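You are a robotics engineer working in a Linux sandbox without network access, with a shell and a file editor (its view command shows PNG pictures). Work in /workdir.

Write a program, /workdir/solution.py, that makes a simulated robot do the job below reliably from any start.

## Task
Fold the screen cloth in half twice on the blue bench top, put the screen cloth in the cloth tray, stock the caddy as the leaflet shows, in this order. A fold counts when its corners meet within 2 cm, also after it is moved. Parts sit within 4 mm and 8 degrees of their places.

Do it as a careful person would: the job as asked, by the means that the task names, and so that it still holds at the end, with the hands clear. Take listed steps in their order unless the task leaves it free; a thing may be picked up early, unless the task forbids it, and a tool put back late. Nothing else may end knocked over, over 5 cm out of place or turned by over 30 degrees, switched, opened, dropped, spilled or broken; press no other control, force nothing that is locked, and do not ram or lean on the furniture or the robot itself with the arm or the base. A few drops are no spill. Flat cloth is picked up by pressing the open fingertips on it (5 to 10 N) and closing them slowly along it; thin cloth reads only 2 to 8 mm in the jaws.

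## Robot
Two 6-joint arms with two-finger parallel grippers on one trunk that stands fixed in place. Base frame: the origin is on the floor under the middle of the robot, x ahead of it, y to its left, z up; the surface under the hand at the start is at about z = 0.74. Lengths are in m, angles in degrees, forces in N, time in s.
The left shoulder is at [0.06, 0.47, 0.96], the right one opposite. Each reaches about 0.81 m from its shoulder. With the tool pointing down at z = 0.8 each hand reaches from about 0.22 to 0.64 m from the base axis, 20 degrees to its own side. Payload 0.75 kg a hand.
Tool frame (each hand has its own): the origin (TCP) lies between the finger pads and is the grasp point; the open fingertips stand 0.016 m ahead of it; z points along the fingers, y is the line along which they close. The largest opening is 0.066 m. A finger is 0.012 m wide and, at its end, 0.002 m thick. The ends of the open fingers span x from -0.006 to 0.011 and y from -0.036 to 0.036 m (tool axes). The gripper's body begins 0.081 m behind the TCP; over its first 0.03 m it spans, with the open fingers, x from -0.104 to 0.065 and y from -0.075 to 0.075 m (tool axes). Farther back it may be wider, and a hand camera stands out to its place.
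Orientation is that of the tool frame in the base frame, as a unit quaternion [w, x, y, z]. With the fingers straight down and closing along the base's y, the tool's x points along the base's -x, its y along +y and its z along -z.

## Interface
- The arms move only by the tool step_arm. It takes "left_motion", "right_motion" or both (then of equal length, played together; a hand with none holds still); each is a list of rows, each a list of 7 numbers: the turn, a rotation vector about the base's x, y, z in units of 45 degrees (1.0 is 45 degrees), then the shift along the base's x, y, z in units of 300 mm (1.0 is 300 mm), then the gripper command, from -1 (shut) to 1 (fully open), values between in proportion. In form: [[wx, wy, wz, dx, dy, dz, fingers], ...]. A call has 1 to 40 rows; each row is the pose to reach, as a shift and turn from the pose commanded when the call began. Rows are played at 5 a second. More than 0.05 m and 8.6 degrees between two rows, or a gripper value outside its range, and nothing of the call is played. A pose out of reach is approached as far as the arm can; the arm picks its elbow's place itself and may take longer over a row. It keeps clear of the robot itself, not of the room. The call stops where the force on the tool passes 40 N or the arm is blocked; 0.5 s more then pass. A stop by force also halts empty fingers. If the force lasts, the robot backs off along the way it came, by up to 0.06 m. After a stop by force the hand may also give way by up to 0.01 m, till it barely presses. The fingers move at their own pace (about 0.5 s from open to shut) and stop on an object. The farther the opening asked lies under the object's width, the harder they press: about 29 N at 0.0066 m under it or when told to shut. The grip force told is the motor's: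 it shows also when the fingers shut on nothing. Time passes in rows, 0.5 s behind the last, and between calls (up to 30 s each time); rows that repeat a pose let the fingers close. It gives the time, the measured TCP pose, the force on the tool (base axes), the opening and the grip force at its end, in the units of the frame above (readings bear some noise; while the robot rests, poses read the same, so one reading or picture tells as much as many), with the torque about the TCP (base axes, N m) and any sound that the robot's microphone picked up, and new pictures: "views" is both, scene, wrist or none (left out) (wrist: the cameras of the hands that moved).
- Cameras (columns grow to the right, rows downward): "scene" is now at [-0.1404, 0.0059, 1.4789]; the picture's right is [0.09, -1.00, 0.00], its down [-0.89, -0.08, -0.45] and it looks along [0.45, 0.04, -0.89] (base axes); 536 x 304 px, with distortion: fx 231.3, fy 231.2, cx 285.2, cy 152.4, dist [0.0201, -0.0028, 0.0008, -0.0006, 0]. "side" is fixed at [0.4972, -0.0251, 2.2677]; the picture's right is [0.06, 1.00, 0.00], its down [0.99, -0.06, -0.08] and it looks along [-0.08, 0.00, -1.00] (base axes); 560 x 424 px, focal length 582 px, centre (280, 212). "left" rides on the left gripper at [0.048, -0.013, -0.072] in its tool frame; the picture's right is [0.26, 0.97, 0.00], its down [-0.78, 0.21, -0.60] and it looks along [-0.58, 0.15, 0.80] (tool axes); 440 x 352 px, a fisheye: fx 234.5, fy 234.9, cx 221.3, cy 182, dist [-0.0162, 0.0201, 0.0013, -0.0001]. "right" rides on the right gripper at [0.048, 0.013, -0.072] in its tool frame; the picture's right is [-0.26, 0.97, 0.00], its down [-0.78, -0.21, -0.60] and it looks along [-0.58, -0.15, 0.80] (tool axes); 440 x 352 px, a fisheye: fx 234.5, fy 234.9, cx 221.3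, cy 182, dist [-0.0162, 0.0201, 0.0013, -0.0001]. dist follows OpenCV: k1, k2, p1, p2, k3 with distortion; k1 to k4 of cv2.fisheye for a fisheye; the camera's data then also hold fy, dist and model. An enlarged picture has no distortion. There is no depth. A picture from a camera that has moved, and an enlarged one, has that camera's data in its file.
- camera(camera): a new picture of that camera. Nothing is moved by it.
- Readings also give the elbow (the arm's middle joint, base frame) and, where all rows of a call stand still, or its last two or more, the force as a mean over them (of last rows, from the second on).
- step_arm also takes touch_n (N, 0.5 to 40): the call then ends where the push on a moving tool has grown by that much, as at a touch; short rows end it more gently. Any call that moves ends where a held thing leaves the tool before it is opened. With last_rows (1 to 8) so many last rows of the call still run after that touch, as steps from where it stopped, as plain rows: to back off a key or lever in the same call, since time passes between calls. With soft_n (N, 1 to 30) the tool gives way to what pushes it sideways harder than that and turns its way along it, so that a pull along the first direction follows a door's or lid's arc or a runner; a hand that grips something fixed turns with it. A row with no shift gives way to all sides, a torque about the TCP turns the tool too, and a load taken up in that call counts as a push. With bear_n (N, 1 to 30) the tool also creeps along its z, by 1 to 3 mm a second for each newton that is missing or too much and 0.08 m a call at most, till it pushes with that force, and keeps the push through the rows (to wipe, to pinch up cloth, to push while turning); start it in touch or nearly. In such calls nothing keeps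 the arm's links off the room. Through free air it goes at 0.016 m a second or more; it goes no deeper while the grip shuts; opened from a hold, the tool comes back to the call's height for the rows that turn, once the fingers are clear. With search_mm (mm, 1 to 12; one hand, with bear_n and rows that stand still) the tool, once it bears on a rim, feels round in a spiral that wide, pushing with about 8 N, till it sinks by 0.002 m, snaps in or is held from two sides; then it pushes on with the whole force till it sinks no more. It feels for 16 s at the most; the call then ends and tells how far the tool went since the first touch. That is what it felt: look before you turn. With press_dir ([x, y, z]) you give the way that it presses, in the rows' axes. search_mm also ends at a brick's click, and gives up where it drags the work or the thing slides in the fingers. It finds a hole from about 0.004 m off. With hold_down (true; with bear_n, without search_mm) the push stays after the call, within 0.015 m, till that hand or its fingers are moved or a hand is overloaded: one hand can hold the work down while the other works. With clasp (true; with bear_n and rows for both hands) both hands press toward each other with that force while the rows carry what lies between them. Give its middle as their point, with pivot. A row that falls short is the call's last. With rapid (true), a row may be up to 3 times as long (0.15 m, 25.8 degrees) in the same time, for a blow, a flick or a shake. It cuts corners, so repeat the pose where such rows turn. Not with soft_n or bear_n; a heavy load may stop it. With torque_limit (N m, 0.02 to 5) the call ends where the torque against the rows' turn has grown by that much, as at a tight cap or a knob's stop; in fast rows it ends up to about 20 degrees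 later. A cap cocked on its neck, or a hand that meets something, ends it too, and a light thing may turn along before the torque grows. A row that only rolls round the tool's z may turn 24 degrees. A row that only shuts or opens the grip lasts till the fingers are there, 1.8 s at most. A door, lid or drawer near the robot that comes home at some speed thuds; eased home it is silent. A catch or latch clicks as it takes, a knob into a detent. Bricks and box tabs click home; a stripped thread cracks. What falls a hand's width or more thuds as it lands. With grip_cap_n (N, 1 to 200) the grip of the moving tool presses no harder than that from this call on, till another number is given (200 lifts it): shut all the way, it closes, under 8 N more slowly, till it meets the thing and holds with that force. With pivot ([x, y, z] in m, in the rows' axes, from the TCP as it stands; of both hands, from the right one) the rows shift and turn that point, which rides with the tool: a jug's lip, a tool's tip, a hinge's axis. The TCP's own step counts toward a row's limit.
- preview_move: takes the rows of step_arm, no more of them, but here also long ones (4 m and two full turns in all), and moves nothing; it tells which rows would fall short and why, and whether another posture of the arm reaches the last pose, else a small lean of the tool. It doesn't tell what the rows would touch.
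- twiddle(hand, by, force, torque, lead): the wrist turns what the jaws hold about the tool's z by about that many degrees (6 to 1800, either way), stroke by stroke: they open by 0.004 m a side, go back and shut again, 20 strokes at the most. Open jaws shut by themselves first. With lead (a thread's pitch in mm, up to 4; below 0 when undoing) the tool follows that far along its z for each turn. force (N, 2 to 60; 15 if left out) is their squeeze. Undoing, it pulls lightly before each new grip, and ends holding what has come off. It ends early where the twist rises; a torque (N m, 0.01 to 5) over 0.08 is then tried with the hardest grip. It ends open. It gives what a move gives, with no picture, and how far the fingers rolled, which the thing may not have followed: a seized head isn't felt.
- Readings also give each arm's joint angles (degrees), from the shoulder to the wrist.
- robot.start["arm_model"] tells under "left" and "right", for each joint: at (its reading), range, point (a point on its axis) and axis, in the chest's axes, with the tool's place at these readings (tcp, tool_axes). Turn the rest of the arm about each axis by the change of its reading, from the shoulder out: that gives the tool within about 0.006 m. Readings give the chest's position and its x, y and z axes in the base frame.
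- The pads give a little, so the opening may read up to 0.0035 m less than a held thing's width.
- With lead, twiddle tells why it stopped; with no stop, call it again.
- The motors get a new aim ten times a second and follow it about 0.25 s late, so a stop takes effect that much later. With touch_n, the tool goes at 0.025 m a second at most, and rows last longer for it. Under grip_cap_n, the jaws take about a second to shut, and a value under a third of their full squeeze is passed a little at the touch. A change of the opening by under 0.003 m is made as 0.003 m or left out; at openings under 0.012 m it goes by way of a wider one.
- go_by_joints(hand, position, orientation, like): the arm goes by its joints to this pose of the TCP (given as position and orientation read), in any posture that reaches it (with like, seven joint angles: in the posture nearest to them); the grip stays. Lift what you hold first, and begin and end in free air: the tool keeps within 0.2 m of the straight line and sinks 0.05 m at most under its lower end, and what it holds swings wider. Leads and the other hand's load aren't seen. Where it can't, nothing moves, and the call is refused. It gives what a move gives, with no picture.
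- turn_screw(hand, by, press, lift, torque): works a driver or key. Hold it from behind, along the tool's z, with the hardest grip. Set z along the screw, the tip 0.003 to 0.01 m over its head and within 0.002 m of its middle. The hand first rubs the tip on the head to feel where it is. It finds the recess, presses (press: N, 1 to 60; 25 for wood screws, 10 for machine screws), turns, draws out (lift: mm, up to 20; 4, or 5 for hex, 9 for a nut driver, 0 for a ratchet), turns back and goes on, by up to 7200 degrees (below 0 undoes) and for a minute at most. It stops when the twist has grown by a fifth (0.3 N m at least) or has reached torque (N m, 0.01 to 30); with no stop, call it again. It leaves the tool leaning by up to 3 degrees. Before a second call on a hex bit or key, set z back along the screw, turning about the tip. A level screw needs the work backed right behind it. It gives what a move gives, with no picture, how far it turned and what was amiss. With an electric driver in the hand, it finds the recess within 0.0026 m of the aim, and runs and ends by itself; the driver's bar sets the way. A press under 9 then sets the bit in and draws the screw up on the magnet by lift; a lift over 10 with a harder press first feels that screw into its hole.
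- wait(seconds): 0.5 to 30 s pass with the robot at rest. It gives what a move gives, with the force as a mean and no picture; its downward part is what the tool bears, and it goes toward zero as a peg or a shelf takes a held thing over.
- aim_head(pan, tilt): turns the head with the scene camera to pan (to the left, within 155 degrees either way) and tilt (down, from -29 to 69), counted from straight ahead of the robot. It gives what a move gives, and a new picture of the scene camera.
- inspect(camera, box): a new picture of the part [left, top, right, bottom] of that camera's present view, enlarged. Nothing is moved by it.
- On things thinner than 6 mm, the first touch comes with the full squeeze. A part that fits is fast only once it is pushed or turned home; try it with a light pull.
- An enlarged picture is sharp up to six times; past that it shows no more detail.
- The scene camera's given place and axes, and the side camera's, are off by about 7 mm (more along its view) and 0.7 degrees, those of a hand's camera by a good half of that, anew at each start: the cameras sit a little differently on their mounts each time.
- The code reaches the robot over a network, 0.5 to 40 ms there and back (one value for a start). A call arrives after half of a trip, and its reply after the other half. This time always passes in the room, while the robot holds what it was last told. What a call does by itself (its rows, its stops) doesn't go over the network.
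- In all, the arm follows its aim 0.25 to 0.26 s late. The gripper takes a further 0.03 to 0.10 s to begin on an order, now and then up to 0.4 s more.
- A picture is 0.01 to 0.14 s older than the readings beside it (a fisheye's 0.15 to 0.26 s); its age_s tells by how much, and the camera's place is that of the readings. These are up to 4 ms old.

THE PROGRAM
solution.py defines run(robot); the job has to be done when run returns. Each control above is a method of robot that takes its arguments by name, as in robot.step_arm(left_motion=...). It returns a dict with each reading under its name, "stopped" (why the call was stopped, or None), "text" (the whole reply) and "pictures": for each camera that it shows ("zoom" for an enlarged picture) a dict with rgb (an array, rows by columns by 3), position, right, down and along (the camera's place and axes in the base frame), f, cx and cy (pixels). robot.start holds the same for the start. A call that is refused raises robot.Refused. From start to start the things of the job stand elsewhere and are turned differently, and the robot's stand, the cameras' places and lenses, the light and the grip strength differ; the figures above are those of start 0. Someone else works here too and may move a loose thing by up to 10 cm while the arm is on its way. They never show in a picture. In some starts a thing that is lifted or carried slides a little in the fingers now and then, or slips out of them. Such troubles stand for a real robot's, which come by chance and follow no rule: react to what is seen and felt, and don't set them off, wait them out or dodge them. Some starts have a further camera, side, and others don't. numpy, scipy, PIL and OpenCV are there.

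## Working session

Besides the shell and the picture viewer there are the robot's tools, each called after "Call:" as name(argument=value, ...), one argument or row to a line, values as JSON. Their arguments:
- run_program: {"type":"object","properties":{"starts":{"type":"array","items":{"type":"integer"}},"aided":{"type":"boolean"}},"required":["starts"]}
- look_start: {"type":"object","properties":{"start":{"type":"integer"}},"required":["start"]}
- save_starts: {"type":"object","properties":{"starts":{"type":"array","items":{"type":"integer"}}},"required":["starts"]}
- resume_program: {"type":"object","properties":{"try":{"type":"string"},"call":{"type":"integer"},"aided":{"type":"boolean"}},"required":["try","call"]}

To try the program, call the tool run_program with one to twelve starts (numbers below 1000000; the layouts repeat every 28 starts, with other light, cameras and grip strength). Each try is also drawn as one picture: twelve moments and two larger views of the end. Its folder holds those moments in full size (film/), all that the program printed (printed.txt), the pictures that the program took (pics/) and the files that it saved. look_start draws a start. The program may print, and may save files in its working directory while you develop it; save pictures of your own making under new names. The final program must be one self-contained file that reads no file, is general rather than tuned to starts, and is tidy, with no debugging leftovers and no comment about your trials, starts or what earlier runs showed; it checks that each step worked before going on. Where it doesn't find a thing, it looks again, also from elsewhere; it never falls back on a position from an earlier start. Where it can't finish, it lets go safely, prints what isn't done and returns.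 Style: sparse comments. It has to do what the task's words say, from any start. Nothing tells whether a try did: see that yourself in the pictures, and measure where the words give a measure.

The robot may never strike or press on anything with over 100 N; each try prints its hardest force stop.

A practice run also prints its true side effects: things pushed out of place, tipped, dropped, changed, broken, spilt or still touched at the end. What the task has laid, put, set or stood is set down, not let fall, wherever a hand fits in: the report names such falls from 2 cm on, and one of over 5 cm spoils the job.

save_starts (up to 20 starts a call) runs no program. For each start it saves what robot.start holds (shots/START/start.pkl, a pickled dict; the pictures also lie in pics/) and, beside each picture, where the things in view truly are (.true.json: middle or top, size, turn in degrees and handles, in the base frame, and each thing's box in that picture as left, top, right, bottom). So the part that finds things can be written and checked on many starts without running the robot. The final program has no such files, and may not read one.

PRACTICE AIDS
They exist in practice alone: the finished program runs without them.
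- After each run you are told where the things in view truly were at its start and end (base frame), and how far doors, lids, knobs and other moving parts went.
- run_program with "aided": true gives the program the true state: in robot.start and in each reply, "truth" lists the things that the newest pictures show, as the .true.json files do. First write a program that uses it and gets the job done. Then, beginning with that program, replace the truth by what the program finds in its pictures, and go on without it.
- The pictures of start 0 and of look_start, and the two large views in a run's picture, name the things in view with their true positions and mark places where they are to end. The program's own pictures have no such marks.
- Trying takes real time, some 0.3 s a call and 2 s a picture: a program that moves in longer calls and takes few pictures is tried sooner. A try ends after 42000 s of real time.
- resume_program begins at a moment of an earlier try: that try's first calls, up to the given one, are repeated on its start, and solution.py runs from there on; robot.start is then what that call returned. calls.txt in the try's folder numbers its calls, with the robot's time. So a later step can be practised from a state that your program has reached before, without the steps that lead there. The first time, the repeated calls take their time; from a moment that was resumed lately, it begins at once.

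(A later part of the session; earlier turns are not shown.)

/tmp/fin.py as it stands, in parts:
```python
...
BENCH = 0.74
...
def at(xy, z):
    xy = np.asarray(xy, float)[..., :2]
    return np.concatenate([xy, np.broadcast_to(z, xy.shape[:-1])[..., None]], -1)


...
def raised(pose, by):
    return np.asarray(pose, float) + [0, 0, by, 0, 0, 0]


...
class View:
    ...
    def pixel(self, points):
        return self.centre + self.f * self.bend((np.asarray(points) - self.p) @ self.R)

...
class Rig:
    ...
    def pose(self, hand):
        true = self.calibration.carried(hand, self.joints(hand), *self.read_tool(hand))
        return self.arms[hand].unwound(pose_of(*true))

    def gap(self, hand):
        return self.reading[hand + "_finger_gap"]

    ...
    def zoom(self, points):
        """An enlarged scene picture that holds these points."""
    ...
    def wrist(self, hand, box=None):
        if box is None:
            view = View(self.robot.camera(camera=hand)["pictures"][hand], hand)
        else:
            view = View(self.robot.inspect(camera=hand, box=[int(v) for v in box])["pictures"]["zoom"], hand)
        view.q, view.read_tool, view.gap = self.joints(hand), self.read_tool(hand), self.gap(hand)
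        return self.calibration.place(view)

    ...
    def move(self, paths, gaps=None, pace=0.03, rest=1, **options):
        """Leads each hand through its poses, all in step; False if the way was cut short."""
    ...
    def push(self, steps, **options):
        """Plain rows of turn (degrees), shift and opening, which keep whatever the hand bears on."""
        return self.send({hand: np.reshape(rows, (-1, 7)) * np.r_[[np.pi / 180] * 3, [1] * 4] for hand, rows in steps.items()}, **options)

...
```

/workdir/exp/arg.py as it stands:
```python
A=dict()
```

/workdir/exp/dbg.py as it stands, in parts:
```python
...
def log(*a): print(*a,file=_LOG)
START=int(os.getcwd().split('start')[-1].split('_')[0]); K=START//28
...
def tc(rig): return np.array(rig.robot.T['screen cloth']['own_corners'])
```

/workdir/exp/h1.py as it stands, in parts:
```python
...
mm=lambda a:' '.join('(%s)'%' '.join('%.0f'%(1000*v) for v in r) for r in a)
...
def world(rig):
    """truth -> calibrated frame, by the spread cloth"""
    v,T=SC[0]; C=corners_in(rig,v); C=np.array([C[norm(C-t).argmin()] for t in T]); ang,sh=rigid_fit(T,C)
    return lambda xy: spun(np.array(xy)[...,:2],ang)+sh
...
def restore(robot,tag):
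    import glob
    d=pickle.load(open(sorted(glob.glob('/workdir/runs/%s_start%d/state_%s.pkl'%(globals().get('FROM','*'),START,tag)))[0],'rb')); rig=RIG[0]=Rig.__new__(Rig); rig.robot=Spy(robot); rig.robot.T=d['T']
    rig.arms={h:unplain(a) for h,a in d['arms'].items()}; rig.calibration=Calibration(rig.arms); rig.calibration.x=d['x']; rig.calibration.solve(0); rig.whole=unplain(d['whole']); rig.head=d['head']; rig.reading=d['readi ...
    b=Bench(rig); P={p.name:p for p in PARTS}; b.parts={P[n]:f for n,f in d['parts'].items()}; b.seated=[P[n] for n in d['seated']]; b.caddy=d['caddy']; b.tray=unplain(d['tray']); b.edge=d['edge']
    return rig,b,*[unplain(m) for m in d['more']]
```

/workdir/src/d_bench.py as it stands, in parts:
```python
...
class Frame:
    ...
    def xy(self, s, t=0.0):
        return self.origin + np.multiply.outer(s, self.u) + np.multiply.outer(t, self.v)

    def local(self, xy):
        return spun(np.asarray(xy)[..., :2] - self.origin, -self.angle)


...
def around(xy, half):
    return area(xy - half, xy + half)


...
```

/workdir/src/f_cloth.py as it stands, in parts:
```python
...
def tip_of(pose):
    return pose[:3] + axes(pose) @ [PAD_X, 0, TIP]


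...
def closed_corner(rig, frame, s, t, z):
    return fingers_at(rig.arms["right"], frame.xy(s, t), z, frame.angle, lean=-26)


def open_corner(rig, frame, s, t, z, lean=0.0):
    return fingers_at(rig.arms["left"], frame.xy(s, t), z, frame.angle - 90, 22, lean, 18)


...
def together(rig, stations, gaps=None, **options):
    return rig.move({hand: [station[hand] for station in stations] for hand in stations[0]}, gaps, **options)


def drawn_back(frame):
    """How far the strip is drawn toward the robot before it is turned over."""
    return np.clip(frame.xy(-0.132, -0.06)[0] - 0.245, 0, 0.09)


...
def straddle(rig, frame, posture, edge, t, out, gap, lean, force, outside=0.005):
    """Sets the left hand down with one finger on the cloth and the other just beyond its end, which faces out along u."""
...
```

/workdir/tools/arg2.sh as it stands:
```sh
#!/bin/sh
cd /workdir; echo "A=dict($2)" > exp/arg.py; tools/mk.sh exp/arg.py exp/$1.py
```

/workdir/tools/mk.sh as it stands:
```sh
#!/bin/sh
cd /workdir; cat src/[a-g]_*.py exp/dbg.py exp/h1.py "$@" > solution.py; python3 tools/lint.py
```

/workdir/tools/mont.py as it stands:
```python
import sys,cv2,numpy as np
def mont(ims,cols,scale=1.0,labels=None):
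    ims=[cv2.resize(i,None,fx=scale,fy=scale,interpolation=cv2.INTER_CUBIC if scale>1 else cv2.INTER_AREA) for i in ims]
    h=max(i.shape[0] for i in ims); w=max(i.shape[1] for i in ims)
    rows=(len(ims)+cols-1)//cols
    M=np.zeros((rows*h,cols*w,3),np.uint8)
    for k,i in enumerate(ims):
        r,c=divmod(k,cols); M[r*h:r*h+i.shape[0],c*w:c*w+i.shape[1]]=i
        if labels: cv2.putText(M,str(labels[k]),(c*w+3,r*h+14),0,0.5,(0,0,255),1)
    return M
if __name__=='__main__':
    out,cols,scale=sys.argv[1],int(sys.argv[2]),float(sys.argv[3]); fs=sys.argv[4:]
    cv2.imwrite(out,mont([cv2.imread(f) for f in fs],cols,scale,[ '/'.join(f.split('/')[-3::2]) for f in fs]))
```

Call:
resume_program(
  try="173_start366",
  call=62,
  aided=true,
)

```text
start 366: the program ran to its end; ended at 120 s after 31 calls; force stops 0; side effects: cs cloth is still touched; picture: runs/175_start366/film.png
truly, at the start (base frame, m): screen cloth middle [0.481, -0.008, 0.741], its own corners [[0.313, 0.12, 0.741], [0.352, -0.175, 0.741], [0.647, -0.131, 0.742], [0.608, 0.155, 0.741]], 100% lying open; blue bench top top [0.585, -0.025, 0.74], turned -90.0 degrees; cloth tray inside top [0.435, 0.31, 0.744], turned -90.0 degrees; cleaning caddy middle [0.577, -0.279, 0.754], turned -90.0 degrees; solvent bottle middle [0.414, -0.362, 0.793], turned -158.0 degrees; screen spray middle [0.302, -0.279, 0.794], turned 130.0 degrees; finger cot tube middle [0.563, -0.492, 0.775], turned -1.0 degrees; air blower middle [0.291, -0.413, 0.794], turned 99.0 degrees; swab tube middle [0.467, -0.485, 0.783], turned -121.0 degrees; lens brush middle [0.429, -0.276, 0.78], turned -69.0 degrees; inspection torch middle [0.362, -0.579, 0.782], turned 43.0 degrees; sticker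 tub middle [0.374, -0.206, 0.769], turned -63.0 degrees; cloth tray middle [0.435, 0.31, 0.752], turned -90.0 degrees; leaflet middle [0.817, -0.284, 0.873], turned -89.0 degrees
truly, at the end (base frame, m): screen cloth middle [0.406, 0.053, 0.743], its own corners [[0.553, 0.12, 0.741], [0.3, 0.128, 0.748], [0.301, 0.124, 0.743], [0.56, 0.098, 0.742]], 48% lying open; blue bench top top [0.585, -0.025, 0.74], turned -90.0 degrees; cleaning caddy middle [0.577, -0.279, 0.754], turned -90.0 degrees; solvent bottle middle [0.414, -0.362, 0.793], turned -158.0 degrees; screen spray middle [0.302, -0.279, 0.794], turned 130.0 degrees; finger cot tube middle [0.563, -0.492, 0.775], turned -1.0 degrees; air blower middle [0.291, -0.413, 0.794], turned 99.0 degrees; swab tube middle [0.467, -0.485, 0.783], turned -121.0 degrees; lens brush middle [0.429, -0.276, 0.78], turned -69.0 degrees; inspection torch middle [0.362, -0.579, 0.782], turned 43.0 degrees; sticker tub middle [0.374, -0.206, 0.769], turned -63.0 degrees; cloth tray middle [0.435, 0.31, 0.752], turned -90.0 degrees
```

Call:
resume_program(
  try="173_start372",
  call=74,
  aided=true,
)

```text
start 372: the program ran to its end; ended at 151 s after 32 calls; force stops 0; side effects: cs cloth is still touched; picture: runs/176_start372/film.png
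truly, at the start (base frame, m): screen cloth middle [0.482, 0.098, 0.741], its own corners [[0.336, 0.251, 0.741], [0.329, -0.047, 0.741], [0.627, -0.049, 0.742], [0.632, 0.239, 0.741]], 99% lying open; blue bench top top [0.585, 0.075, 0.74], turned -90.0 degrees; cloth tray inside top [0.435, 0.41, 0.744], turned -90.0 degrees; cleaning caddy middle [0.576, -0.251, 0.754], turned -91.0 degrees; solvent bottle middle [0.423, -0.086, 0.793], turned 175.0 degrees; screen spray middle [0.421, -0.44, 0.794], turned -120.0 degrees; finger cot tube middle [0.366, -0.113, 0.775], turned -18.0 degrees; air blower middle [0.34, -0.398, 0.794], turned -88.0 degrees; swab tube middle [0.439, -0.245, 0.783], turned -105.0 degrees; lens brush middle [0.369, -0.183, 0.78], turned 39.0 degrees; inspection torch middle [0.273, -0.37, 0.782], turned 85.0 degrees; sticker tub middle [0.3, -0.183, 0.769], turned -180.0 degrees; leaflet middle [0.784, -0.128, 0.873], turned -96.0 degrees; cloth tray middle [0.435, 0.41, 0.752], turned -90.0 degrees
truly, at the end (base frame, m): screen cloth middle [0.407, 0.089, 0.742], its own corners [[0.557, 0.156, 0.743], [0.292, 0.156, 0.749], [0.293, 0.153, 0.742], [0.553, 0.155, 0.741]], 49% lying open; blue bench top top [0.585, 0.075, 0.74], turned -90.0 degrees; cloth tray inside top [0.435, 0.41, 0.744], turned -90.0 degrees; cleaning caddy middle [0.576, -0.251, 0.754], turned -91.0 degrees; solvent bottle middle [0.346, -0.263, 0.793], turned 164.0 degrees; screen spray middle [0.421, -0.44, 0.794], turned -120.0 degrees; finger cot tube middle [0.366, -0.113, 0.775], turned -18.0 degrees; air blower middle [0.34, -0.398, 0.794], turned -88.0 degrees; swab tube middle [0.439, -0.245, 0.783], turned -105.0 degrees; lens brush middle [0.369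, -0.183, 0.78], turned 39.0 degrees; inspection torch middle [0.273, -0.37, 0.782], turned 85.0 degrees; sticker tub middle [0.3, -0.183, 0.769], turned -180.0 degrees; cloth tray middle [0.435, 0.41, 0.752], turned -90.0 degrees
```

```bash
cd /workdir && for r in 174 175 176; do echo == $r; cut -c1-150 runs/${r}_*/log.txt; done; python3 tools/mont.py v/a.png 6 0.5 runs/174_*/t_?.png runs/175_*/t_?.png runs/176_*/t_?.png
```

```text
== 174
0 c3c0c1c2 (151 61 0) (154 66 1) (-145 71 2) (-147 64 0) rear -152.8 front -108.3 t 66.9 z 51.8 roll 0.1 [-5.  7.  4.]
N land #7 [-4.   4.1] None 4.7 3.0
l c3c0c1c2 (151 61 0) (154 66 1) (-144 71 2) (-147 64 0) rear -151.2 front -106.7 t 55.6 z 4.7 roll 3.0 [-6. 12. 20.]
1 c3c0c1c2 (150 62 0) (152 67 1) (-142 68 4) (-140 62 0) rear -142.5 front -108.2 t 54.1 z 4.1 roll 2.9 [-13.  10.  17.]
2 c3c0c1c2 (150 62 0) (152 67 1) (-132 68 5) (-127 61 0) rear -132.3 front -108.2 t 53.8 z 4.7 roll 2.3 [-13.   8.  16.]
3 c3c0c1c2 (150 62 0) (152 67 1) (-123 68 4) (-119 60 0) rear -123.2 front -105.9 t 53.3 z 4.7 roll 2.8 [-12.   8.  16.]
4 c3c0c1c2 (150 62 0) (152 67 1) (-114 67 4) (-114 59 0) rear -115.3 front -106.5 t 52.3 z 4.8 roll 2.6 [-13.   8.  18.]
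5 c3c0c1c2 (149 62 1) (145 73 1) (-109 66 7) (-108 58 0) rear -109.5 front -104.4 t 51.4 z 5.0 roll 2.5 [-12.   4.  12.]
== 175
0 c3c0c1c2 (152 51 0) (153 60 1) (-145 66 2) (-146 62 0) rear -152.4 front -108.1 t 60.6 z 51.5 roll -0.3 [-7.  7.  4.]
N land #8 [-4.1  4.2] None 3.4 2.9
l c3c0c1c2 (152 51 0) (153 59 1) (-143 66 2) (-144 62 0) rear -149.5 front -105.5 t 48.6 z 3.4 roll 2.9 [-6.  9. 19.]
1 c3c0c1c2 (151 51 0) (153 60 1) (-141 64 5) (-140 60 0) rear -141.8 front -107.4 t 48.2 z 3.2 roll 2.5 [-13.  12.  20.]
2 c3c0c1c2 (151 51 0) (153 59 1) (-132 62 8) (-127 60 0) rear -131.8 front -105.4 t 47.4 z 3.1 roll 2.4 [-14.   9.  18.]
3 c3c0c1c2 (151 51 0) (153 59 1) (-122 62 8) (-118 58 0) rear -121.7 front -105.6 t 47.0 z 3.4 roll 2.3 [-14.  11.  20.]
STOP call 24 stopped in row 2 (left hand): the held thing left the tool; the commanded pose is now the measured one
4 c3c0c1c2 (151 51 1) (150 60 1) (-114 60 6) (-113 57 1) rear -114.0 front -105.0 t 45.4 z 4.2 roll 2.3 [-3.  1.  3.]
5 c3c0c1c2 (151 51 1) (142 73 0) (-111 60 7) (-109 56 2) rear -110.3 front -106.0 t 45.1 z 5.3 roll 2.5 [-6.  3.  4.]
== 176
0 c3c0c1c2 (146 61 0) (151 62 2) (-148 67 2) (-151 63 0) rear -159.7 front -115.3 t 61.5 z 52.3 roll 0.1 [-6.  6.  4.]
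N land #9 [-4.   4.2] None 3.6 2.5
l c3c0c1c2 (146 60 0) (150 62 2) (-147 67 6) (-152 63 0) rear -155.0 front -110.9 t 51.7 z 3.6 roll 2.5 [-6. 10. 18.]
1 c3c0c1c2 (145 61 0) (149 62 2) (-144 65 9) (-143 62 0) rear -146.0 front -110.7 t 50.9 z 3.6 roll 2.4 [-10.   7.  19.]
2 c3c0c1c2 (145 61 0) (149 62 2) (-135 62 11) (-132 61 0) rear -135.7 front -109.8 t 50.1 z 3.8 roll 2.4 [-12.  10.  20.]
3 c3c0c1c2 (145 61 0) (149 62 2) (-126 62 11) (-123 60 0) rear -127.0 front -110.2 t 49.9 z 4.1 roll 2.7 [-11.   7.  18.]
4 c3c0c1c2 (145 61 0) (149 62 2) (-119 61 12) (-118 60 1) rear -119.5 front -109.4 t 49.7 z 4.4 roll 2.4 [-12.   9.  19.]
5 c3c0c1c2 (145 61 0) (149 62 2) (-116 61 8) (-115 58 1) rear -115.9 front -107.9 t 48.8 z 4.3 roll 2.5 [-14.   7.  20.]
```

View /workdir/v/a.png

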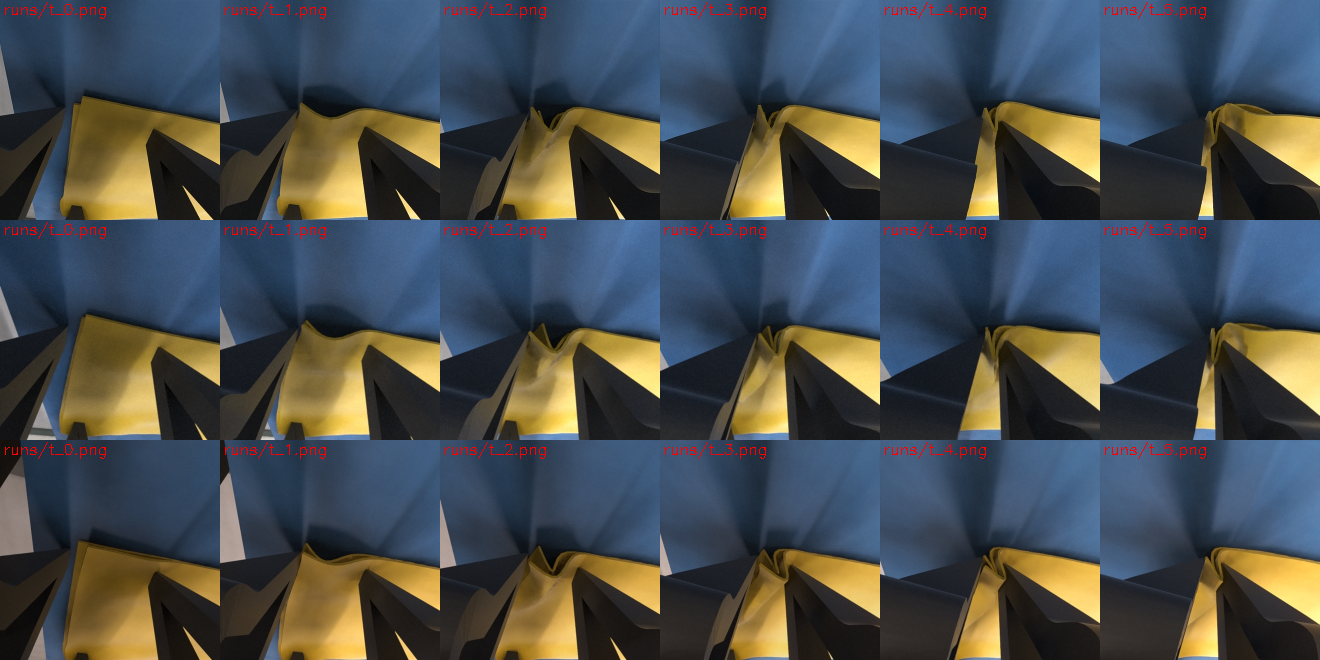

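```bash
cd /workdir && for d in runs/173_* runs/150_*; do echo "${d##*start} $(grep -B1 -E '^N closed' $d/log.txt | cut -c1-34 | tr '\n' '|')  $(grep -E '^C take' $d/log.txt | cut -d' ' -f4-6)"; done; grep -h STOP runs/173_*/log.txt | cut -c1-80 | sed 's/call [0-9]*//' | sort | uniq -c
```

```text
364 N land #78 [-4.3  2.9] None 5.1 3.|N closed #79 6.2|  (1 9 1)
365 N land #68 [-5.   4.2] None 4.0 3.|N closed #69 5.0|  (-6 17 -1)
366 N land #68 [-4.9  4.3] None 3.1 2.|N closed #69 5.6|  (-9 23 -1)
367 N land #67 [-5.3  3.1] None 4.3 3.|N closed #68 4.6|  (-4 11 2)
368 N land #83 [-4.2  3.3] None 4.3 2.|N closed #84 9.6|  (0 8 0)
369 N land #91 [-4.3  4. ] None 3.6 2.|N closed #92 6.0|  (-3 17 -1)
370 N land #82 [-4.4  5. ] -4.8 2.4 2.|N closed #83 9.2|  (3 7 1)
371 N land #65 [-4.9  2.5] None 4.4 3.|N closed #66 7.8|  (1 6 0)
372 N land #80 [-4.7  4.4] None 3.7 2.|N closed #81 9.5|  (2 2 2)
373 N land #66 [-4.6  4. ] None 4.5 2.|N closed #67 4.8|  (-10 14 -1)
374 N land #71 [-4.6  4.5] -4.7 2.8 2.|N closed #72 7.0|  (2 7 1)
375 N land #68 [-4.4  3.4] None 3.9 3.|N closed #69 5.0|  (-2 9 -1)
348 N land #64 [-6.4  3.6] None 4.0 3.|N closed #65 5.2|  (-7 22 -1)
349 N land #69 [-4.   4.1] None 4.7 3.|N closed #70 5.7|  (-2 9 1)
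350 N land #85 [-5.   4.5] -5.0 2.9 3.|N closed #86 6.9|  (-8 21 -1)
351 N land #66 [-5.  3.] None 3.1 3.6|N closed #67 7.3|  (-1 6 2)
352 N land #68 [-5.6  3.2] None 4.4 3.|N closed #69 5.0|  (-8 19 -1)
353 N land #66 [-6.2  5.1] -6.1 4.1 3.|N closed #67 8.5|  (1 5 1)
354 N land #83 [-5.   4.8] None 4.5 3.|N closed #84 6.2|  (-6 17 0)
355 N land #66 [-4.8  4.2] -4.4 4.5 3.|N closed #67 3.9|  (-11 21 -1)
356 N land #63 [-5.   3.9] None 4.0 3.|N closed #64 6.6|  (-0 7 0)
357 N land #83 [-5.8  4.1] None 2.2 3.|N closed #84 5.5|  (-1 12 -1)
358 N land #81 [-6.6  3.7] None 4.3 3.|N closed #82 6.1|  (-3 13 0)
359 N land #84 [-5.4  0.9] -5.5 6.3 3.|N closed #85 3.2|  (-6 16 -1)
      1 STOP  stopped in row 4 (left hand): the held thing left the tool; the com
      1 STOP  stopped in row 5 (left hand): the held thing left the tool; the com
```

```bash
cd /workdir
cat > exp/e60.py <<'E'
FROM='113' if START<348 else '150' if START<360 else '173'
RUN=int(os.getcwd().split('/')[-1].split('_')[0])
if 'v' in A: A=dict(A,**A['v'][((RUN-A['base'])//A.get('n',3))%len(A['v'])])
def tips(rig,tag):
    v=rig.wrist('left'); p=v.pixel(tip_of(rig.pose('left'))); h=75
    z=rig.wrist('left',[p[0]-h*1.25,p[1]-h*1.1,p[0]+h*1.25,p[1]+h*.9]); cv2.imwrite('t_%s.png'%tag,z.rgb[...,::-1].astype(np.uint8))
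def run(robot):
    rig,bench,frame,corner=restore(robot,'strip'); gap=A.get('gap',0.044); inset=A.get('inset',0.014)
    def tell(tag):
        rig.zoom(around(frame.xy(0.0),0.2)); Q=tc(rig)[[3,0,1,2]]; L=np.c_[frame.local(world(rig)(Q)),Q[:,2]-0.741]; p=rig.pose('left'); g=rig.gap('left')
        s=frame.local(tip_of(p)); log(tag,mm([L[1]-L[0],L[2]-L[3],L[0,:2],L[3]]),'rear %.1f gap %.1f z %.1f roll %.1f'%((s[0]-g/2)*1000,g*1000,(tip_of(p)[2]-BENCH)*1000,p[5]))
        tips(rig,tag)
    held, back = frame.local(tip_of(rig.pose("right"))), drawn_back(frame)
    straddle(rig, frame, open_corner, corner[0], corner[1] - inset, -1, gap, A.get('lean',2.7), A.get('force',8),A.get('outside',0.005))
    g1=A.get('g1',0.015); way=frame.u; lead=A.get('lead',0.004)
    rig.push({'left':[[0,0,0,*at(way*((gap-g1)/2*part+lead*min(1,3*part)),0),gap+(g1-gap)*part] for part in np.r_[np.linspace(0,1,8)[1:],1]]},grip_cap_n=20); tell('a')
    p=rig.pose('left')
    rig.move({'left':raised(p,A.get('rise',0.003))},pace=0.002); tell('b')
    rig.move({'left':p+[*way*A.get('shift',-0.003),A.get('rise',0.003),0,0,0]},{'left':0.0},pace=0.002,rest=3); tell('c')
    t, ahead = corner[1] - inset, frame.local(tip_of(rig.pose("left")))[0] - held[0]
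    def both(s, z, ahead, aside=0.0):
        return {"left": open_corner(rig, frame, s + ahead, t + aside, z), "right": closed_corner(rig, frame, s, held[1] + 0.004 + aside, z)}
    together(rig, [both(held[0] + 0.005, 0.03, ahead),both(held[0] - back + 0.02, 0.06, ahead + A.get('more',0.004))], pace=0.01, rest=2); tell('d')
E
tools/arg2.sh e60 ""; cat > tools/r60.sh <<'E'
#!/bin/sh
cd /workdir; for r in $(seq $1 $2); do echo "== $(ls -d runs/${r}_* | cut -d/ -f2)"; grep -v "^N land" runs/${r}_*/log.txt | cut -c1-100; done; python3 tools/mont.py v/a.png ${3:-4} 0.5 $(for r in $(seq $1 $2); do ls runs/${r}_*/t_?.png; done)
E
chmod +x tools/r60.sh
```

```text
(no output)
```

Call:
resume_program(
  try="173_start373",
  call=61,
  aided=true,
)

```text
start 373: the program ran to its end; ended at 124 s after 22 calls; force stops 0; side effects: cs cloth is still touched; picture: runs/177_start373/film.png
truly, at the start (base frame, m): screen cloth middle [0.484, 0.059, 0.741], its own corners [[0.342, 0.216, 0.741], [0.327, -0.082, 0.741], [0.625, -0.092, 0.742], [0.638, 0.196, 0.741]], 100% lying open; blue bench top top [0.585, 0.025, 0.74], turned -90.0 degrees; cloth tray inside top [0.435, 0.36, 0.744], turned -90.0 degrees; cleaning caddy middle [0.507, -0.409, 0.754], turned -89.0 degrees; solvent bottle middle [0.352, -0.357, 0.793], turned -1.0 degrees; screen spray middle [0.339, -0.222, 0.794], turned 50.0 degrees; finger cot tube middle [0.291, -0.343, 0.775], turned -10.0 degrees; air blower middle [0.602, -0.226, 0.794], turned 103.0 degrees; swab tube middle [0.274, -0.485, 0.783], turned -42.0 degrees; lens brush middle [0.284, -0.113, 0.78], turned 97.0 degrees; inspection torch middle [0.351, -0.512, 0.782], turned 6.0 degrees; sticker tub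 middle [0.36, -0.143, 0.769], turned -89.0 degrees
truly, at the end (base frame, m): screen cloth middle [0.391, 0.094, 0.758], its own corners [[0.537, 0.164, 0.742], [0.281, 0.164, 0.8], [0.281, 0.158, 0.797], [0.535, 0.159, 0.741]], 45% lying open; blue bench top top [0.585, 0.025, 0.74], turned -90.0 degrees; cloth tray inside top [0.435, 0.36, 0.744], turned -90.0 degrees; cleaning caddy middle [0.507, -0.409, 0.754], turned -89.0 degrees; solvent bottle middle [0.352, -0.357, 0.793], turned -1.0 degrees; screen spray middle [0.339, -0.222, 0.794], turned 50.0 degrees; finger cot tube middle [0.291, -0.343, 0.775], turned -10.0 degrees; air blower middle [0.602, -0.226, 0.794], turned 103.0 degrees; swab tube middle [0.274, -0.485, 0.783], turned -42.0 degrees; lens brush middle [0.284, -0.113, 0.78], turned 97.0 degrees; inspection torch middle [0.351, -0.512, 0.782], turned 6.0 degrees; sticker tub middle [0.36, -0.143, 0.769], turned -89.0 degrees; cloth tray middle [0.435, 0.36, 0.752], turned -90.0 degrees
```

Call:
resume_program(
  try="173_start366",
  call=62,
  aided=true,
)

```text
start 366: the program ran to its end; ended at 121 s after 22 calls; force stops 0; side effects: cs cloth is still touched; picture: runs/178_start366/film.png
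truly, at the start (base frame, m): screen cloth middle [0.481, -0.008, 0.741], its own corners [[0.313, 0.12, 0.741], [0.352, -0.175, 0.741], [0.647, -0.131, 0.742], [0.608, 0.155, 0.741]], 100% lying open; blue bench top top [0.585, -0.025, 0.74], turned -90.0 degrees; cloth tray inside top [0.435, 0.31, 0.744], turned -90.0 degrees; cleaning caddy middle [0.577, -0.279, 0.754], turned -90.0 degrees; solvent bottle middle [0.414, -0.362, 0.793], turned -158.0 degrees; screen spray middle [0.302, -0.279, 0.794], turned 130.0 degrees; finger cot tube middle [0.563, -0.492, 0.775], turned -1.0 degrees; air blower middle [0.291, -0.413, 0.794], turned 99.0 degrees; swab tube middle [0.467, -0.485, 0.783], turned -121.0 degrees; lens brush middle [0.429, -0.276, 0.78], turned -69.0 degrees; inspection torch middle [0.362, -0.579, 0.782], turned 43.0 degrees; sticker tub middle [0.374, -0.206, 0.769], turned -63.0 degrees; cloth tray middle [0.435, 0.31, 0.752], turned -90.0 degrees; leaflet middle [0.817, -0.284, 0.873], turned -89.0 degrees
truly, at the end (base frame, m): screen cloth middle [0.393, 0.053, 0.759], its own corners [[0.545, 0.108, 0.742], [0.29, 0.135, 0.803], [0.291, 0.131, 0.797], [0.543, 0.1, 0.741]], 46% lying open; blue bench top top [0.585, -0.025, 0.74], turned -90.0 degrees; cloth tray inside top [0.435, 0.31, 0.744], turned -90.0 degrees; cleaning caddy middle [0.577, -0.279, 0.754], turned -90.0 degrees; solvent bottle middle [0.414, -0.362, 0.793], turned -158.0 degrees; screen spray middle [0.302, -0.279, 0.794], turned 130.0 degrees; finger cot tube middle [0.563, -0.492, 0.775], turned -1.0 degrees; air blower middle [0.291, -0.413, 0.794], turned 99.0 degrees; swab tube middle [0.467, -0.485, 0.783], turned -121.0 degrees; lens brush middle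 [0.429, -0.276, 0.78], turned -69.0 degrees; inspection torch middle [0.362, -0.579, 0.782], turned 43.0 degrees; sticker tub middle [0.374, -0.206, 0.769], turned -63.0 degrees; cloth tray middle [0.435, 0.31, 0.752], turned -90.0 degrees
```

Call:
resume_program(
  try="173_start372",
  call=74,
  aided=true,
)

```text
start 372: the program ran to its end; ended at 150 s after 21 calls; force stops 0; side effects: cs cloth is still touched; picture: runs/179_start372/film.png
truly, at the start (base frame, m): screen cloth middle [0.482, 0.098, 0.741], its own corners [[0.336, 0.251, 0.741], [0.329, -0.047, 0.741], [0.627, -0.049, 0.742], [0.632, 0.239, 0.741]], 99% lying open; blue bench top top [0.585, 0.075, 0.74], turned -90.0 degrees; cloth tray inside top [0.435, 0.41, 0.744], turned -90.0 degrees; cleaning caddy middle [0.576, -0.251, 0.754], turned -91.0 degrees; solvent bottle middle [0.423, -0.086, 0.793], turned 175.0 degrees; screen spray middle [0.421, -0.44, 0.794], turned -120.0 degrees; finger cot tube middle [0.366, -0.113, 0.775], turned -18.0 degrees; air blower middle [0.34, -0.398, 0.794], turned -88.0 degrees; swab tube middle [0.439, -0.245, 0.783], turned -105.0 degrees; lens brush middle [0.369, -0.183, 0.78], turned 39.0 degrees; inspection torch middle [0.273, -0.37, 0.782], turned 85.0 degrees; sticker tub middle [0.3, -0.183, 0.769], turned -180.0 degrees; leaflet middle [0.784, -0.128, 0.873], turned -96.0 degrees; cloth tray middle [0.435, 0.41, 0.752], turned -90.0 degrees
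truly, at the end (base frame, m): screen cloth middle [0.382, 0.095, 0.759], its own corners [[0.519, 0.174, 0.741], [0.275, 0.159, 0.805], [0.275, 0.157, 0.798], [0.526, 0.16, 0.742]], 45% lying open; blue bench top top [0.585, 0.075, 0.74], turned -90.0 degrees; cloth tray inside top [0.435, 0.41, 0.744], turned -90.0 degrees; cleaning caddy middle [0.576, -0.251, 0.754], turned -91.0 degrees; solvent bottle middle [0.346, -0.263, 0.793], turned 164.0 degrees; screen spray middle [0.421, -0.44, 0.794], turned -120.0 degrees; finger cot tube middle [0.366, -0.113, 0.775], turned -18.0 degrees; air blower middle [0.34, -0.398, 0.794], turned -88.0 degrees; swab tube middle [0.439, -0.245, 0.783], turned -105.0 degrees; lens brush middle [0.369, -0.183, 0.78], turned 39.0 degrees; inspection torch middle [0.273, -0.37, 0.782], turned 85.0 degrees; sticker tub middle [0.3, -0.183, 0.769], turned -180.0 degrees; cloth tray middle [0.435, 0.41, 0.752], turned -90.0 degrees
```

```bash
cd /workdir && tools/r60.sh 177 179
```

```text
== 177_start373
a (2 6 1) (-3 7 4) (149 62) (-119 61 0) rear -123.0 gap 15.6 z 4.9 roll 3.0
b (2 6 1) (0 6 4) (149 62) (-119 62 0) rear -121.7 gap 12.6 z 6.3 roll 2.5
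c (2 6 1) (0 6 4) (149 62) (-119 59 1) rear -120.6 gap 4.4 z 7.9 roll 2.8
d (2 5 1) (0 6 3) (124 63) (-130 62 56) rear -130.5 gap 4.4 z 62.7 roll 0.1
== 178_start366
a (1 9 1) (-1 4 4) (150 51) (-119 58 0) rear -120.2 gap 13.9 z 3.5 roll 3.1
b (1 9 1) (-1 4 5) (150 51) (-119 58 1) rear -120.1 gap 13.6 z 6.0 roll 3.0
c (1 9 1) (-1 4 6) (150 51) (-118 58 1) rear -118.8 gap 4.7 z 6.7 roll 3.2
d (1 8 1) (-1 4 6) (134 52) (-120 62 56) rear -120.7 gap 4.7 z 61.6 roll -0.2
== 179_start372
a (3 2 2) (-2 2 10) (144 61) (-122 59 0) rear -124.1 gap 14.7 z 4.4 roll 3.1
b (3 2 2) (-2 2 9) (144 61) (-122 60 2) rear -125.1 gap 15.0 z 6.0 roll 2.9
c (-7 13 -1) (-1 3 7) (144 62) (-121 58 4) rear -122.6 gap 4.6 z 7.4 roll 2.9
d (-7 14 -1) (-0 2 7) (118 66) (-133 62 57) rear -133.9 gap 4.6 z 60.4 roll -0.0
```

View /workdir/v/a.png

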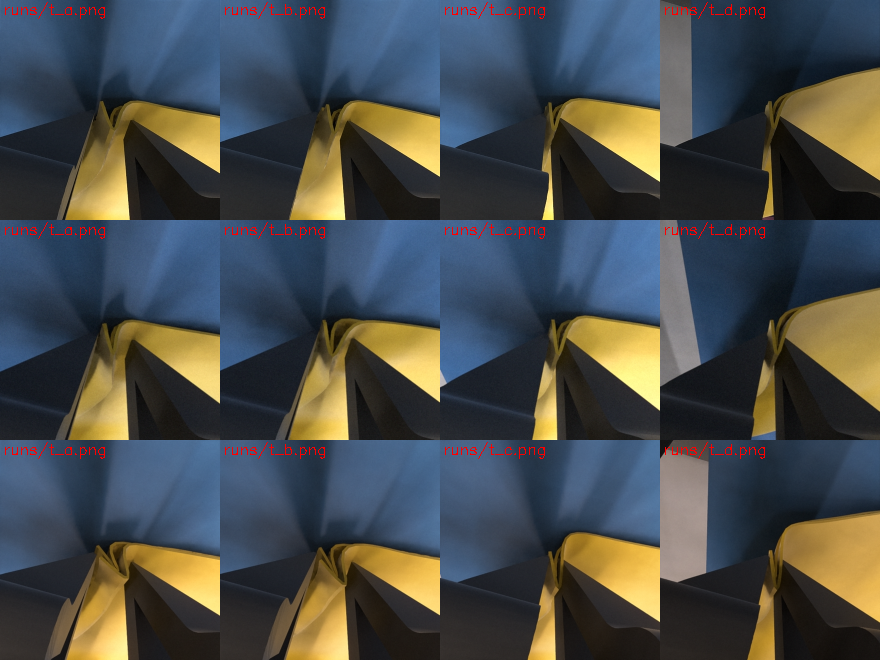

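```bash
cd /workdir && tools/arg2.sh e60 "gap=0.040,g1=0.013"
```

```text
(no output)
```

Call:
resume_program(
  try="173_start372",
  call=74,
  aided=true,
)

```text
start 372: the program ran to its end; ended at 150 s after 21 calls; force stops 0; side effects: cs cloth is still touched; picture: runs/180_start372/film.png
truly, at the start (base frame, m): screen cloth middle [0.482, 0.098, 0.741], its own corners [[0.336, 0.251, 0.741], [0.329, -0.047, 0.741], [0.627, -0.049, 0.742], [0.632, 0.239, 0.741]], 99% lying open; blue bench top top [0.585, 0.075, 0.74], turned -90.0 degrees; cloth tray inside top [0.435, 0.41, 0.744], turned -90.0 degrees; cleaning caddy middle [0.576, -0.251, 0.754], turned -91.0 degrees; solvent bottle middle [0.423, -0.086, 0.793], turned 175.0 degrees; screen spray middle [0.421, -0.44, 0.794], turned -120.0 degrees; finger cot tube middle [0.366, -0.113, 0.775], turned -18.0 degrees; air blower middle [0.34, -0.398, 0.794], turned -88.0 degrees; swab tube middle [0.439, -0.245, 0.783], turned -105.0 degrees; lens brush middle [0.369, -0.183, 0.78], turned 39.0 degrees; inspection torch middle [0.273, -0.37, 0.782], turned 85.0 degrees; sticker tub middle [0.3, -0.183, 0.769], turned -180.0 degrees; leaflet middle [0.784, -0.128, 0.873], turned -96.0 degrees; cloth tray middle [0.435, 0.41, 0.752], turned -90.0 degrees
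truly, at the end (base frame, m): screen cloth middle [0.384, 0.088, 0.755], its own corners [[0.531, 0.159, 0.743], [0.268, 0.159, 0.811], [0.233, 0.143, 0.74], [0.528, 0.156, 0.741]], 50% lying open; blue bench top top [0.585, 0.075, 0.74], turned -90.0 degrees; cloth tray inside top [0.435, 0.41, 0.744], turned -90.0 degrees; cleaning caddy middle [0.576, -0.251, 0.754], turned -91.0 degrees; solvent bottle middle [0.346, -0.263, 0.793], turned 164.0 degrees; screen spray middle [0.421, -0.44, 0.794], turned -120.0 degrees; finger cot tube middle [0.366, -0.113, 0.775], turned -18.0 degrees; air blower middle [0.34, -0.398, 0.794], turned -88.0 degrees; swab tube middle [0.439, -0.245, 0.783], turned -105.0 degrees; lens brush middle [0.369, -0.183, 0.78], turned 39.0 degrees; inspection torch middle [0.273, -0.37, 0.782], turned 85.0 degrees; sticker tub middle [0.3, -0.183, 0.769], turned -180.0 degrees; cloth tray middle [0.435, 0.41, 0.752], turned -90.0 degrees
```

Call:
resume_program(
  try="173_start366",
  call=62,
  aided=true,
)

```text
start 366: the program ran to its end; ended at 121 s after 22 calls; force stops 0; side effects: cs cloth is still touched; picture: runs/181_start366/film.png
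truly, at the start (base frame, m): screen cloth middle [0.481, -0.008, 0.741], its own corners [[0.313, 0.12, 0.741], [0.352, -0.175, 0.741], [0.647, -0.131, 0.742], [0.608, 0.155, 0.741]], 100% lying open; blue bench top top [0.585, -0.025, 0.74], turned -90.0 degrees; cloth tray inside top [0.435, 0.31, 0.744], turned -90.0 degrees; cleaning caddy middle [0.577, -0.279, 0.754], turned -90.0 degrees; solvent bottle middle [0.414, -0.362, 0.793], turned -158.0 degrees; screen spray middle [0.302, -0.279, 0.794], turned 130.0 degrees; finger cot tube middle [0.563, -0.492, 0.775], turned -1.0 degrees; air blower middle [0.291, -0.413, 0.794], turned 99.0 degrees; swab tube middle [0.467, -0.485, 0.783], turned -121.0 degrees; lens brush middle [0.429, -0.276, 0.78], turned -69.0 degrees; inspection torch middle [0.362, -0.579, 0.782], turned 43.0 degrees; sticker tub middle [0.374, -0.206, 0.769], turned -63.0 degrees; cloth tray middle [0.435, 0.31, 0.752], turned -90.0 degrees; leaflet middle [0.817, -0.284, 0.873], turned -89.0 degrees
truly, at the end (base frame, m): screen cloth middle [0.393, 0.054, 0.759], its own corners [[0.545, 0.109, 0.742], [0.289, 0.134, 0.804], [0.29, 0.131, 0.798], [0.543, 0.101, 0.741]], 46% lying open; blue bench top top [0.585, -0.025, 0.74], turned -90.0 degrees; cloth tray inside top [0.435, 0.31, 0.744], turned -90.0 degrees; cleaning caddy middle [0.577, -0.279, 0.754], turned -90.0 degrees; solvent bottle middle [0.414, -0.362, 0.793], turned -158.0 degrees; screen spray middle [0.302, -0.279, 0.794], turned 130.0 degrees; finger cot tube middle [0.563, -0.492, 0.775], turned -1.0 degrees; air blower middle [0.291, -0.413, 0.794], turned 99.0 degrees; swab tube middle [0.467, -0.485, 0.783], turned -121.0 degrees; lens brush middle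 [0.429, -0.276, 0.78], turned -69.0 degrees; inspection torch middle [0.362, -0.579, 0.782], turned 43.0 degrees; sticker tub middle [0.374, -0.206, 0.769], turned -63.0 degrees; cloth tray middle [0.435, 0.31, 0.752], turned -90.0 degrees
```

Call:
resume_program(
  try="173_start370",
  call=76,
  aided=true,
)

```text
start 370: the program ran to its end; ended at 154 s after 22 calls; force stops 0; side effects: cs cloth is still touched; picture: runs/182_start370/film.png
truly, at the start (base frame, m): screen cloth middle [0.444, 0.119, 0.741], its own corners [[0.29, 0.263, 0.741], [0.299, -0.034, 0.741], [0.597, -0.02, 0.742], [0.587, 0.268, 0.741]], 100% lying open; blue bench top top [0.585, 0.075, 0.74], turned -90.0 degrees; cloth tray inside top [0.435, 0.41, 0.744], turned -90.0 degrees; cleaning caddy middle [0.524, -0.254, 0.754], turned -99.0 degrees; solvent bottle middle [0.371, -0.22, 0.793], turned -8.0 degrees; screen spray middle [0.424, -0.088, 0.794], turned -69.0 degrees; finger cot tube middle [0.331, -0.1, 0.775], turned 79.0 degrees; air blower middle [0.31, -0.399, 0.794], turned 13.0 degrees; swab tube middle [0.398, -0.156, 0.783], turned -130.0 degrees; lens brush middle [0.26, -0.294, 0.78], turned 160.0 degrees; inspection torch middle [0.283, -0.069, 0.782], turned -93.0 degrees; sticker tub middle [0.288, -0.167, 0.769], turned 164.0 degrees
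truly, at the end (base frame, m): screen cloth middle [0.384, 0.118, 0.758], its own corners [[0.521, 0.205, 0.742], [0.267, 0.172, 0.801], [0.268, 0.168, 0.797], [0.52, 0.197, 0.741]], 46% lying open; blue bench top top [0.585, 0.075, 0.74], turned -90.0 degrees; cloth tray inside top [0.435, 0.41, 0.744], turned -90.0 degrees; cleaning caddy middle [0.524, -0.254, 0.754], turned -99.0 degrees; solvent bottle middle [0.371, -0.22, 0.793], turned -8.0 degrees; screen spray middle [0.378, -0.315, 0.794], turned -90.0 degrees; finger cot tube middle [0.331, -0.1, 0.775], turned 79.0 degrees; air blower middle [0.31, -0.399, 0.794], turned 13.0 degrees; swab tube middle [0.398, -0.156, 0.783], turned -130.0 degrees; lens brush middle [0.26, -0.294, 0.78], turned 160.0 degrees; inspection torch middle [0.283, -0.069, 0.782], turned -93.0 degrees; sticker tub middle [0.288, -0.167, 0.769], turned 164.0 degrees; cloth tray middle [0.435, 0.41, 0.752], turned -90.0 degrees
```

Call:
resume_program(
  try="173_start368",
  call=77,
  aided=true,
)

```text
start 368: the program ran to its end; ended at 153 s after 22 calls; force stops 0; side effects: cs cloth is still touched; picture: runs/183_start368/film.png
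truly, at the start (base frame, m): screen cloth middle [0.408, 0.162, 0.741], its own corners [[0.249, 0.301, 0.741], [0.268, 0.004, 0.741], [0.566, 0.028, 0.742], [0.545, 0.316, 0.741]], 100% lying open; blue bench top top [0.535, 0.125, 0.74], turned -90.0 degrees; cloth tray inside top [0.385, 0.46, 0.744], turned -90.0 degrees; cleaning caddy middle [0.465, -0.237, 0.754], turned -92.0 degrees; solvent bottle middle [0.212, -0.112, 0.793], turned -21.0 degrees; screen spray middle [0.48, -0.032, 0.794], turned -90.0 degrees; finger cot tube middle [0.293, -0.414, 0.775], turned 147.0 degrees; air blower middle [0.338, -0.203, 0.794], turned -84.0 degrees; swab tube middle [0.289, -0.329, 0.783], turned 60.0 degrees; lens brush middle [0.314, -0.14, 0.78], turned -93.0 degrees; inspection torch middle [0.256, -0.038, 0.782], turned 156.0 degrees; sticker tub middle [0.225, -0.371, 0.769], turned -43.0 degrees; leaflet middle [0.702, -0.089, 0.873], turned -78.0 degrees; cloth tray middle [0.385, 0.46, 0.752], turned -90.0 degrees
truly, at the end (base frame, m): screen cloth middle [0.375, 0.117, 0.757], its own corners [[0.505, 0.214, 0.741], [0.255, 0.162, 0.813], [0.256, 0.16, 0.795], [0.506, 0.206, 0.741]], 47% lying open; blue bench top top [0.535, 0.125, 0.74], turned -90.0 degrees; cloth tray inside top [0.385, 0.46, 0.744], turned -90.0 degrees; cleaning caddy middle [0.465, -0.237, 0.754], turned -92.0 degrees; solvent bottle middle [0.212, -0.112, 0.793], turned -21.0 degrees; screen spray middle [0.576, -0.409, 0.794], turned -132.0 degrees; finger cot tube middle [0.293, -0.414, 0.775], turned 147.0 degrees; air blower middle [0.338, -0.203, 0.794], turned -84.0 degrees; swab tube middle [0.289, -0.329, 0.783], turned 60.0 degrees; lens brush middle [0.314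, -0.14, 0.78], turned -93.0 degrees; inspection torch middle [0.256, -0.038, 0.782], turned 156.0 degrees; sticker tub middle [0.225, -0.371, 0.769], turned -43.0 degrees; cloth tray middle [0.385, 0.46, 0.752], turned -90.0 degrees; leaflet middle [0.702, -0.089, 0.873], turned -78.0 degrees
```

```bash
cd /workdir && tools/r60.sh 180 183
```

```text
== 180_start372
a (3 2 2) (-3 1 14) (145 61) (-122 60 0) rear -125.4 gap 12.3 z 4.5 roll 3.5
b (3 2 2) (-2 3 15) (145 61) (-124 60 0) rear -126.2 gap 12.3 z 5.9 roll 3.2
c (3 2 2) (-1 3 16) (145 61) (-128 59 0) rear -129.6 gap 10.9 z 6.6 roll 3.5
d (3 3 2) (35 16 71) (120 62) (-175 48 -1) rear -140.0 gap 10.9 z 60.8 roll 0.1
== 181_start366
a (0 8 1) (-2 3 9) (151 51) (-120 58 0) rear -121.7 gap 11.2 z 3.7 roll 2.9
b (0 8 1) (-2 2 9) (151 51) (-121 59 1) rear -122.1 gap 11.8 z 5.8 roll 2.8
c (1 9 1) (-0 4 6) (150 51) (-121 58 1) rear -121.0 gap 4.7 z 6.1 roll 3.0
d (1 8 1) (-1 3 6) (134 53) (-121 62 57) rear -121.8 gap 4.7 z 62.1 roll 0.4
== 182_start370
a (3 8 1) (-3 4 10) (149 54) (-122 61 0) rear -123.3 gap 11.5 z 2.7 roll 2.8
b (3 8 1) (-2 4 11) (149 54) (-123 62 1) rear -124.1 gap 12.1 z 4.7 roll 2.5
c (1 8 0) (-0 5 4) (148 55) (-123 60 1) rear -122.8 gap 5.2 z 6.2 roll 3.0
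d (2 8 1) (-1 4 4) (66 64) (-187 62 56) rear -187.4 gap 5.2 z 60.4 roll -0.0
== 183_start368
a (2 7 1) (-3 1 15) (145 63) (-126 63 0) rear -129.6 gap 11.7 z 4.9 roll 3.1
b (2 7 1) (-3 2 16) (145 63) (-126 63 1) rear -129.1 gap 11.7 z 7.7 roll 3.1
c (2 8 1) (-2 3 18) (141 65) (-129 62 0) rear -130.9 gap 7.3 z 8.6 roll 3.3
d (0 8 0) (-1 2 18) (96 77) (-158 64 54) rear -159.9 gap 7.0 z 62.1 roll 0.1
```

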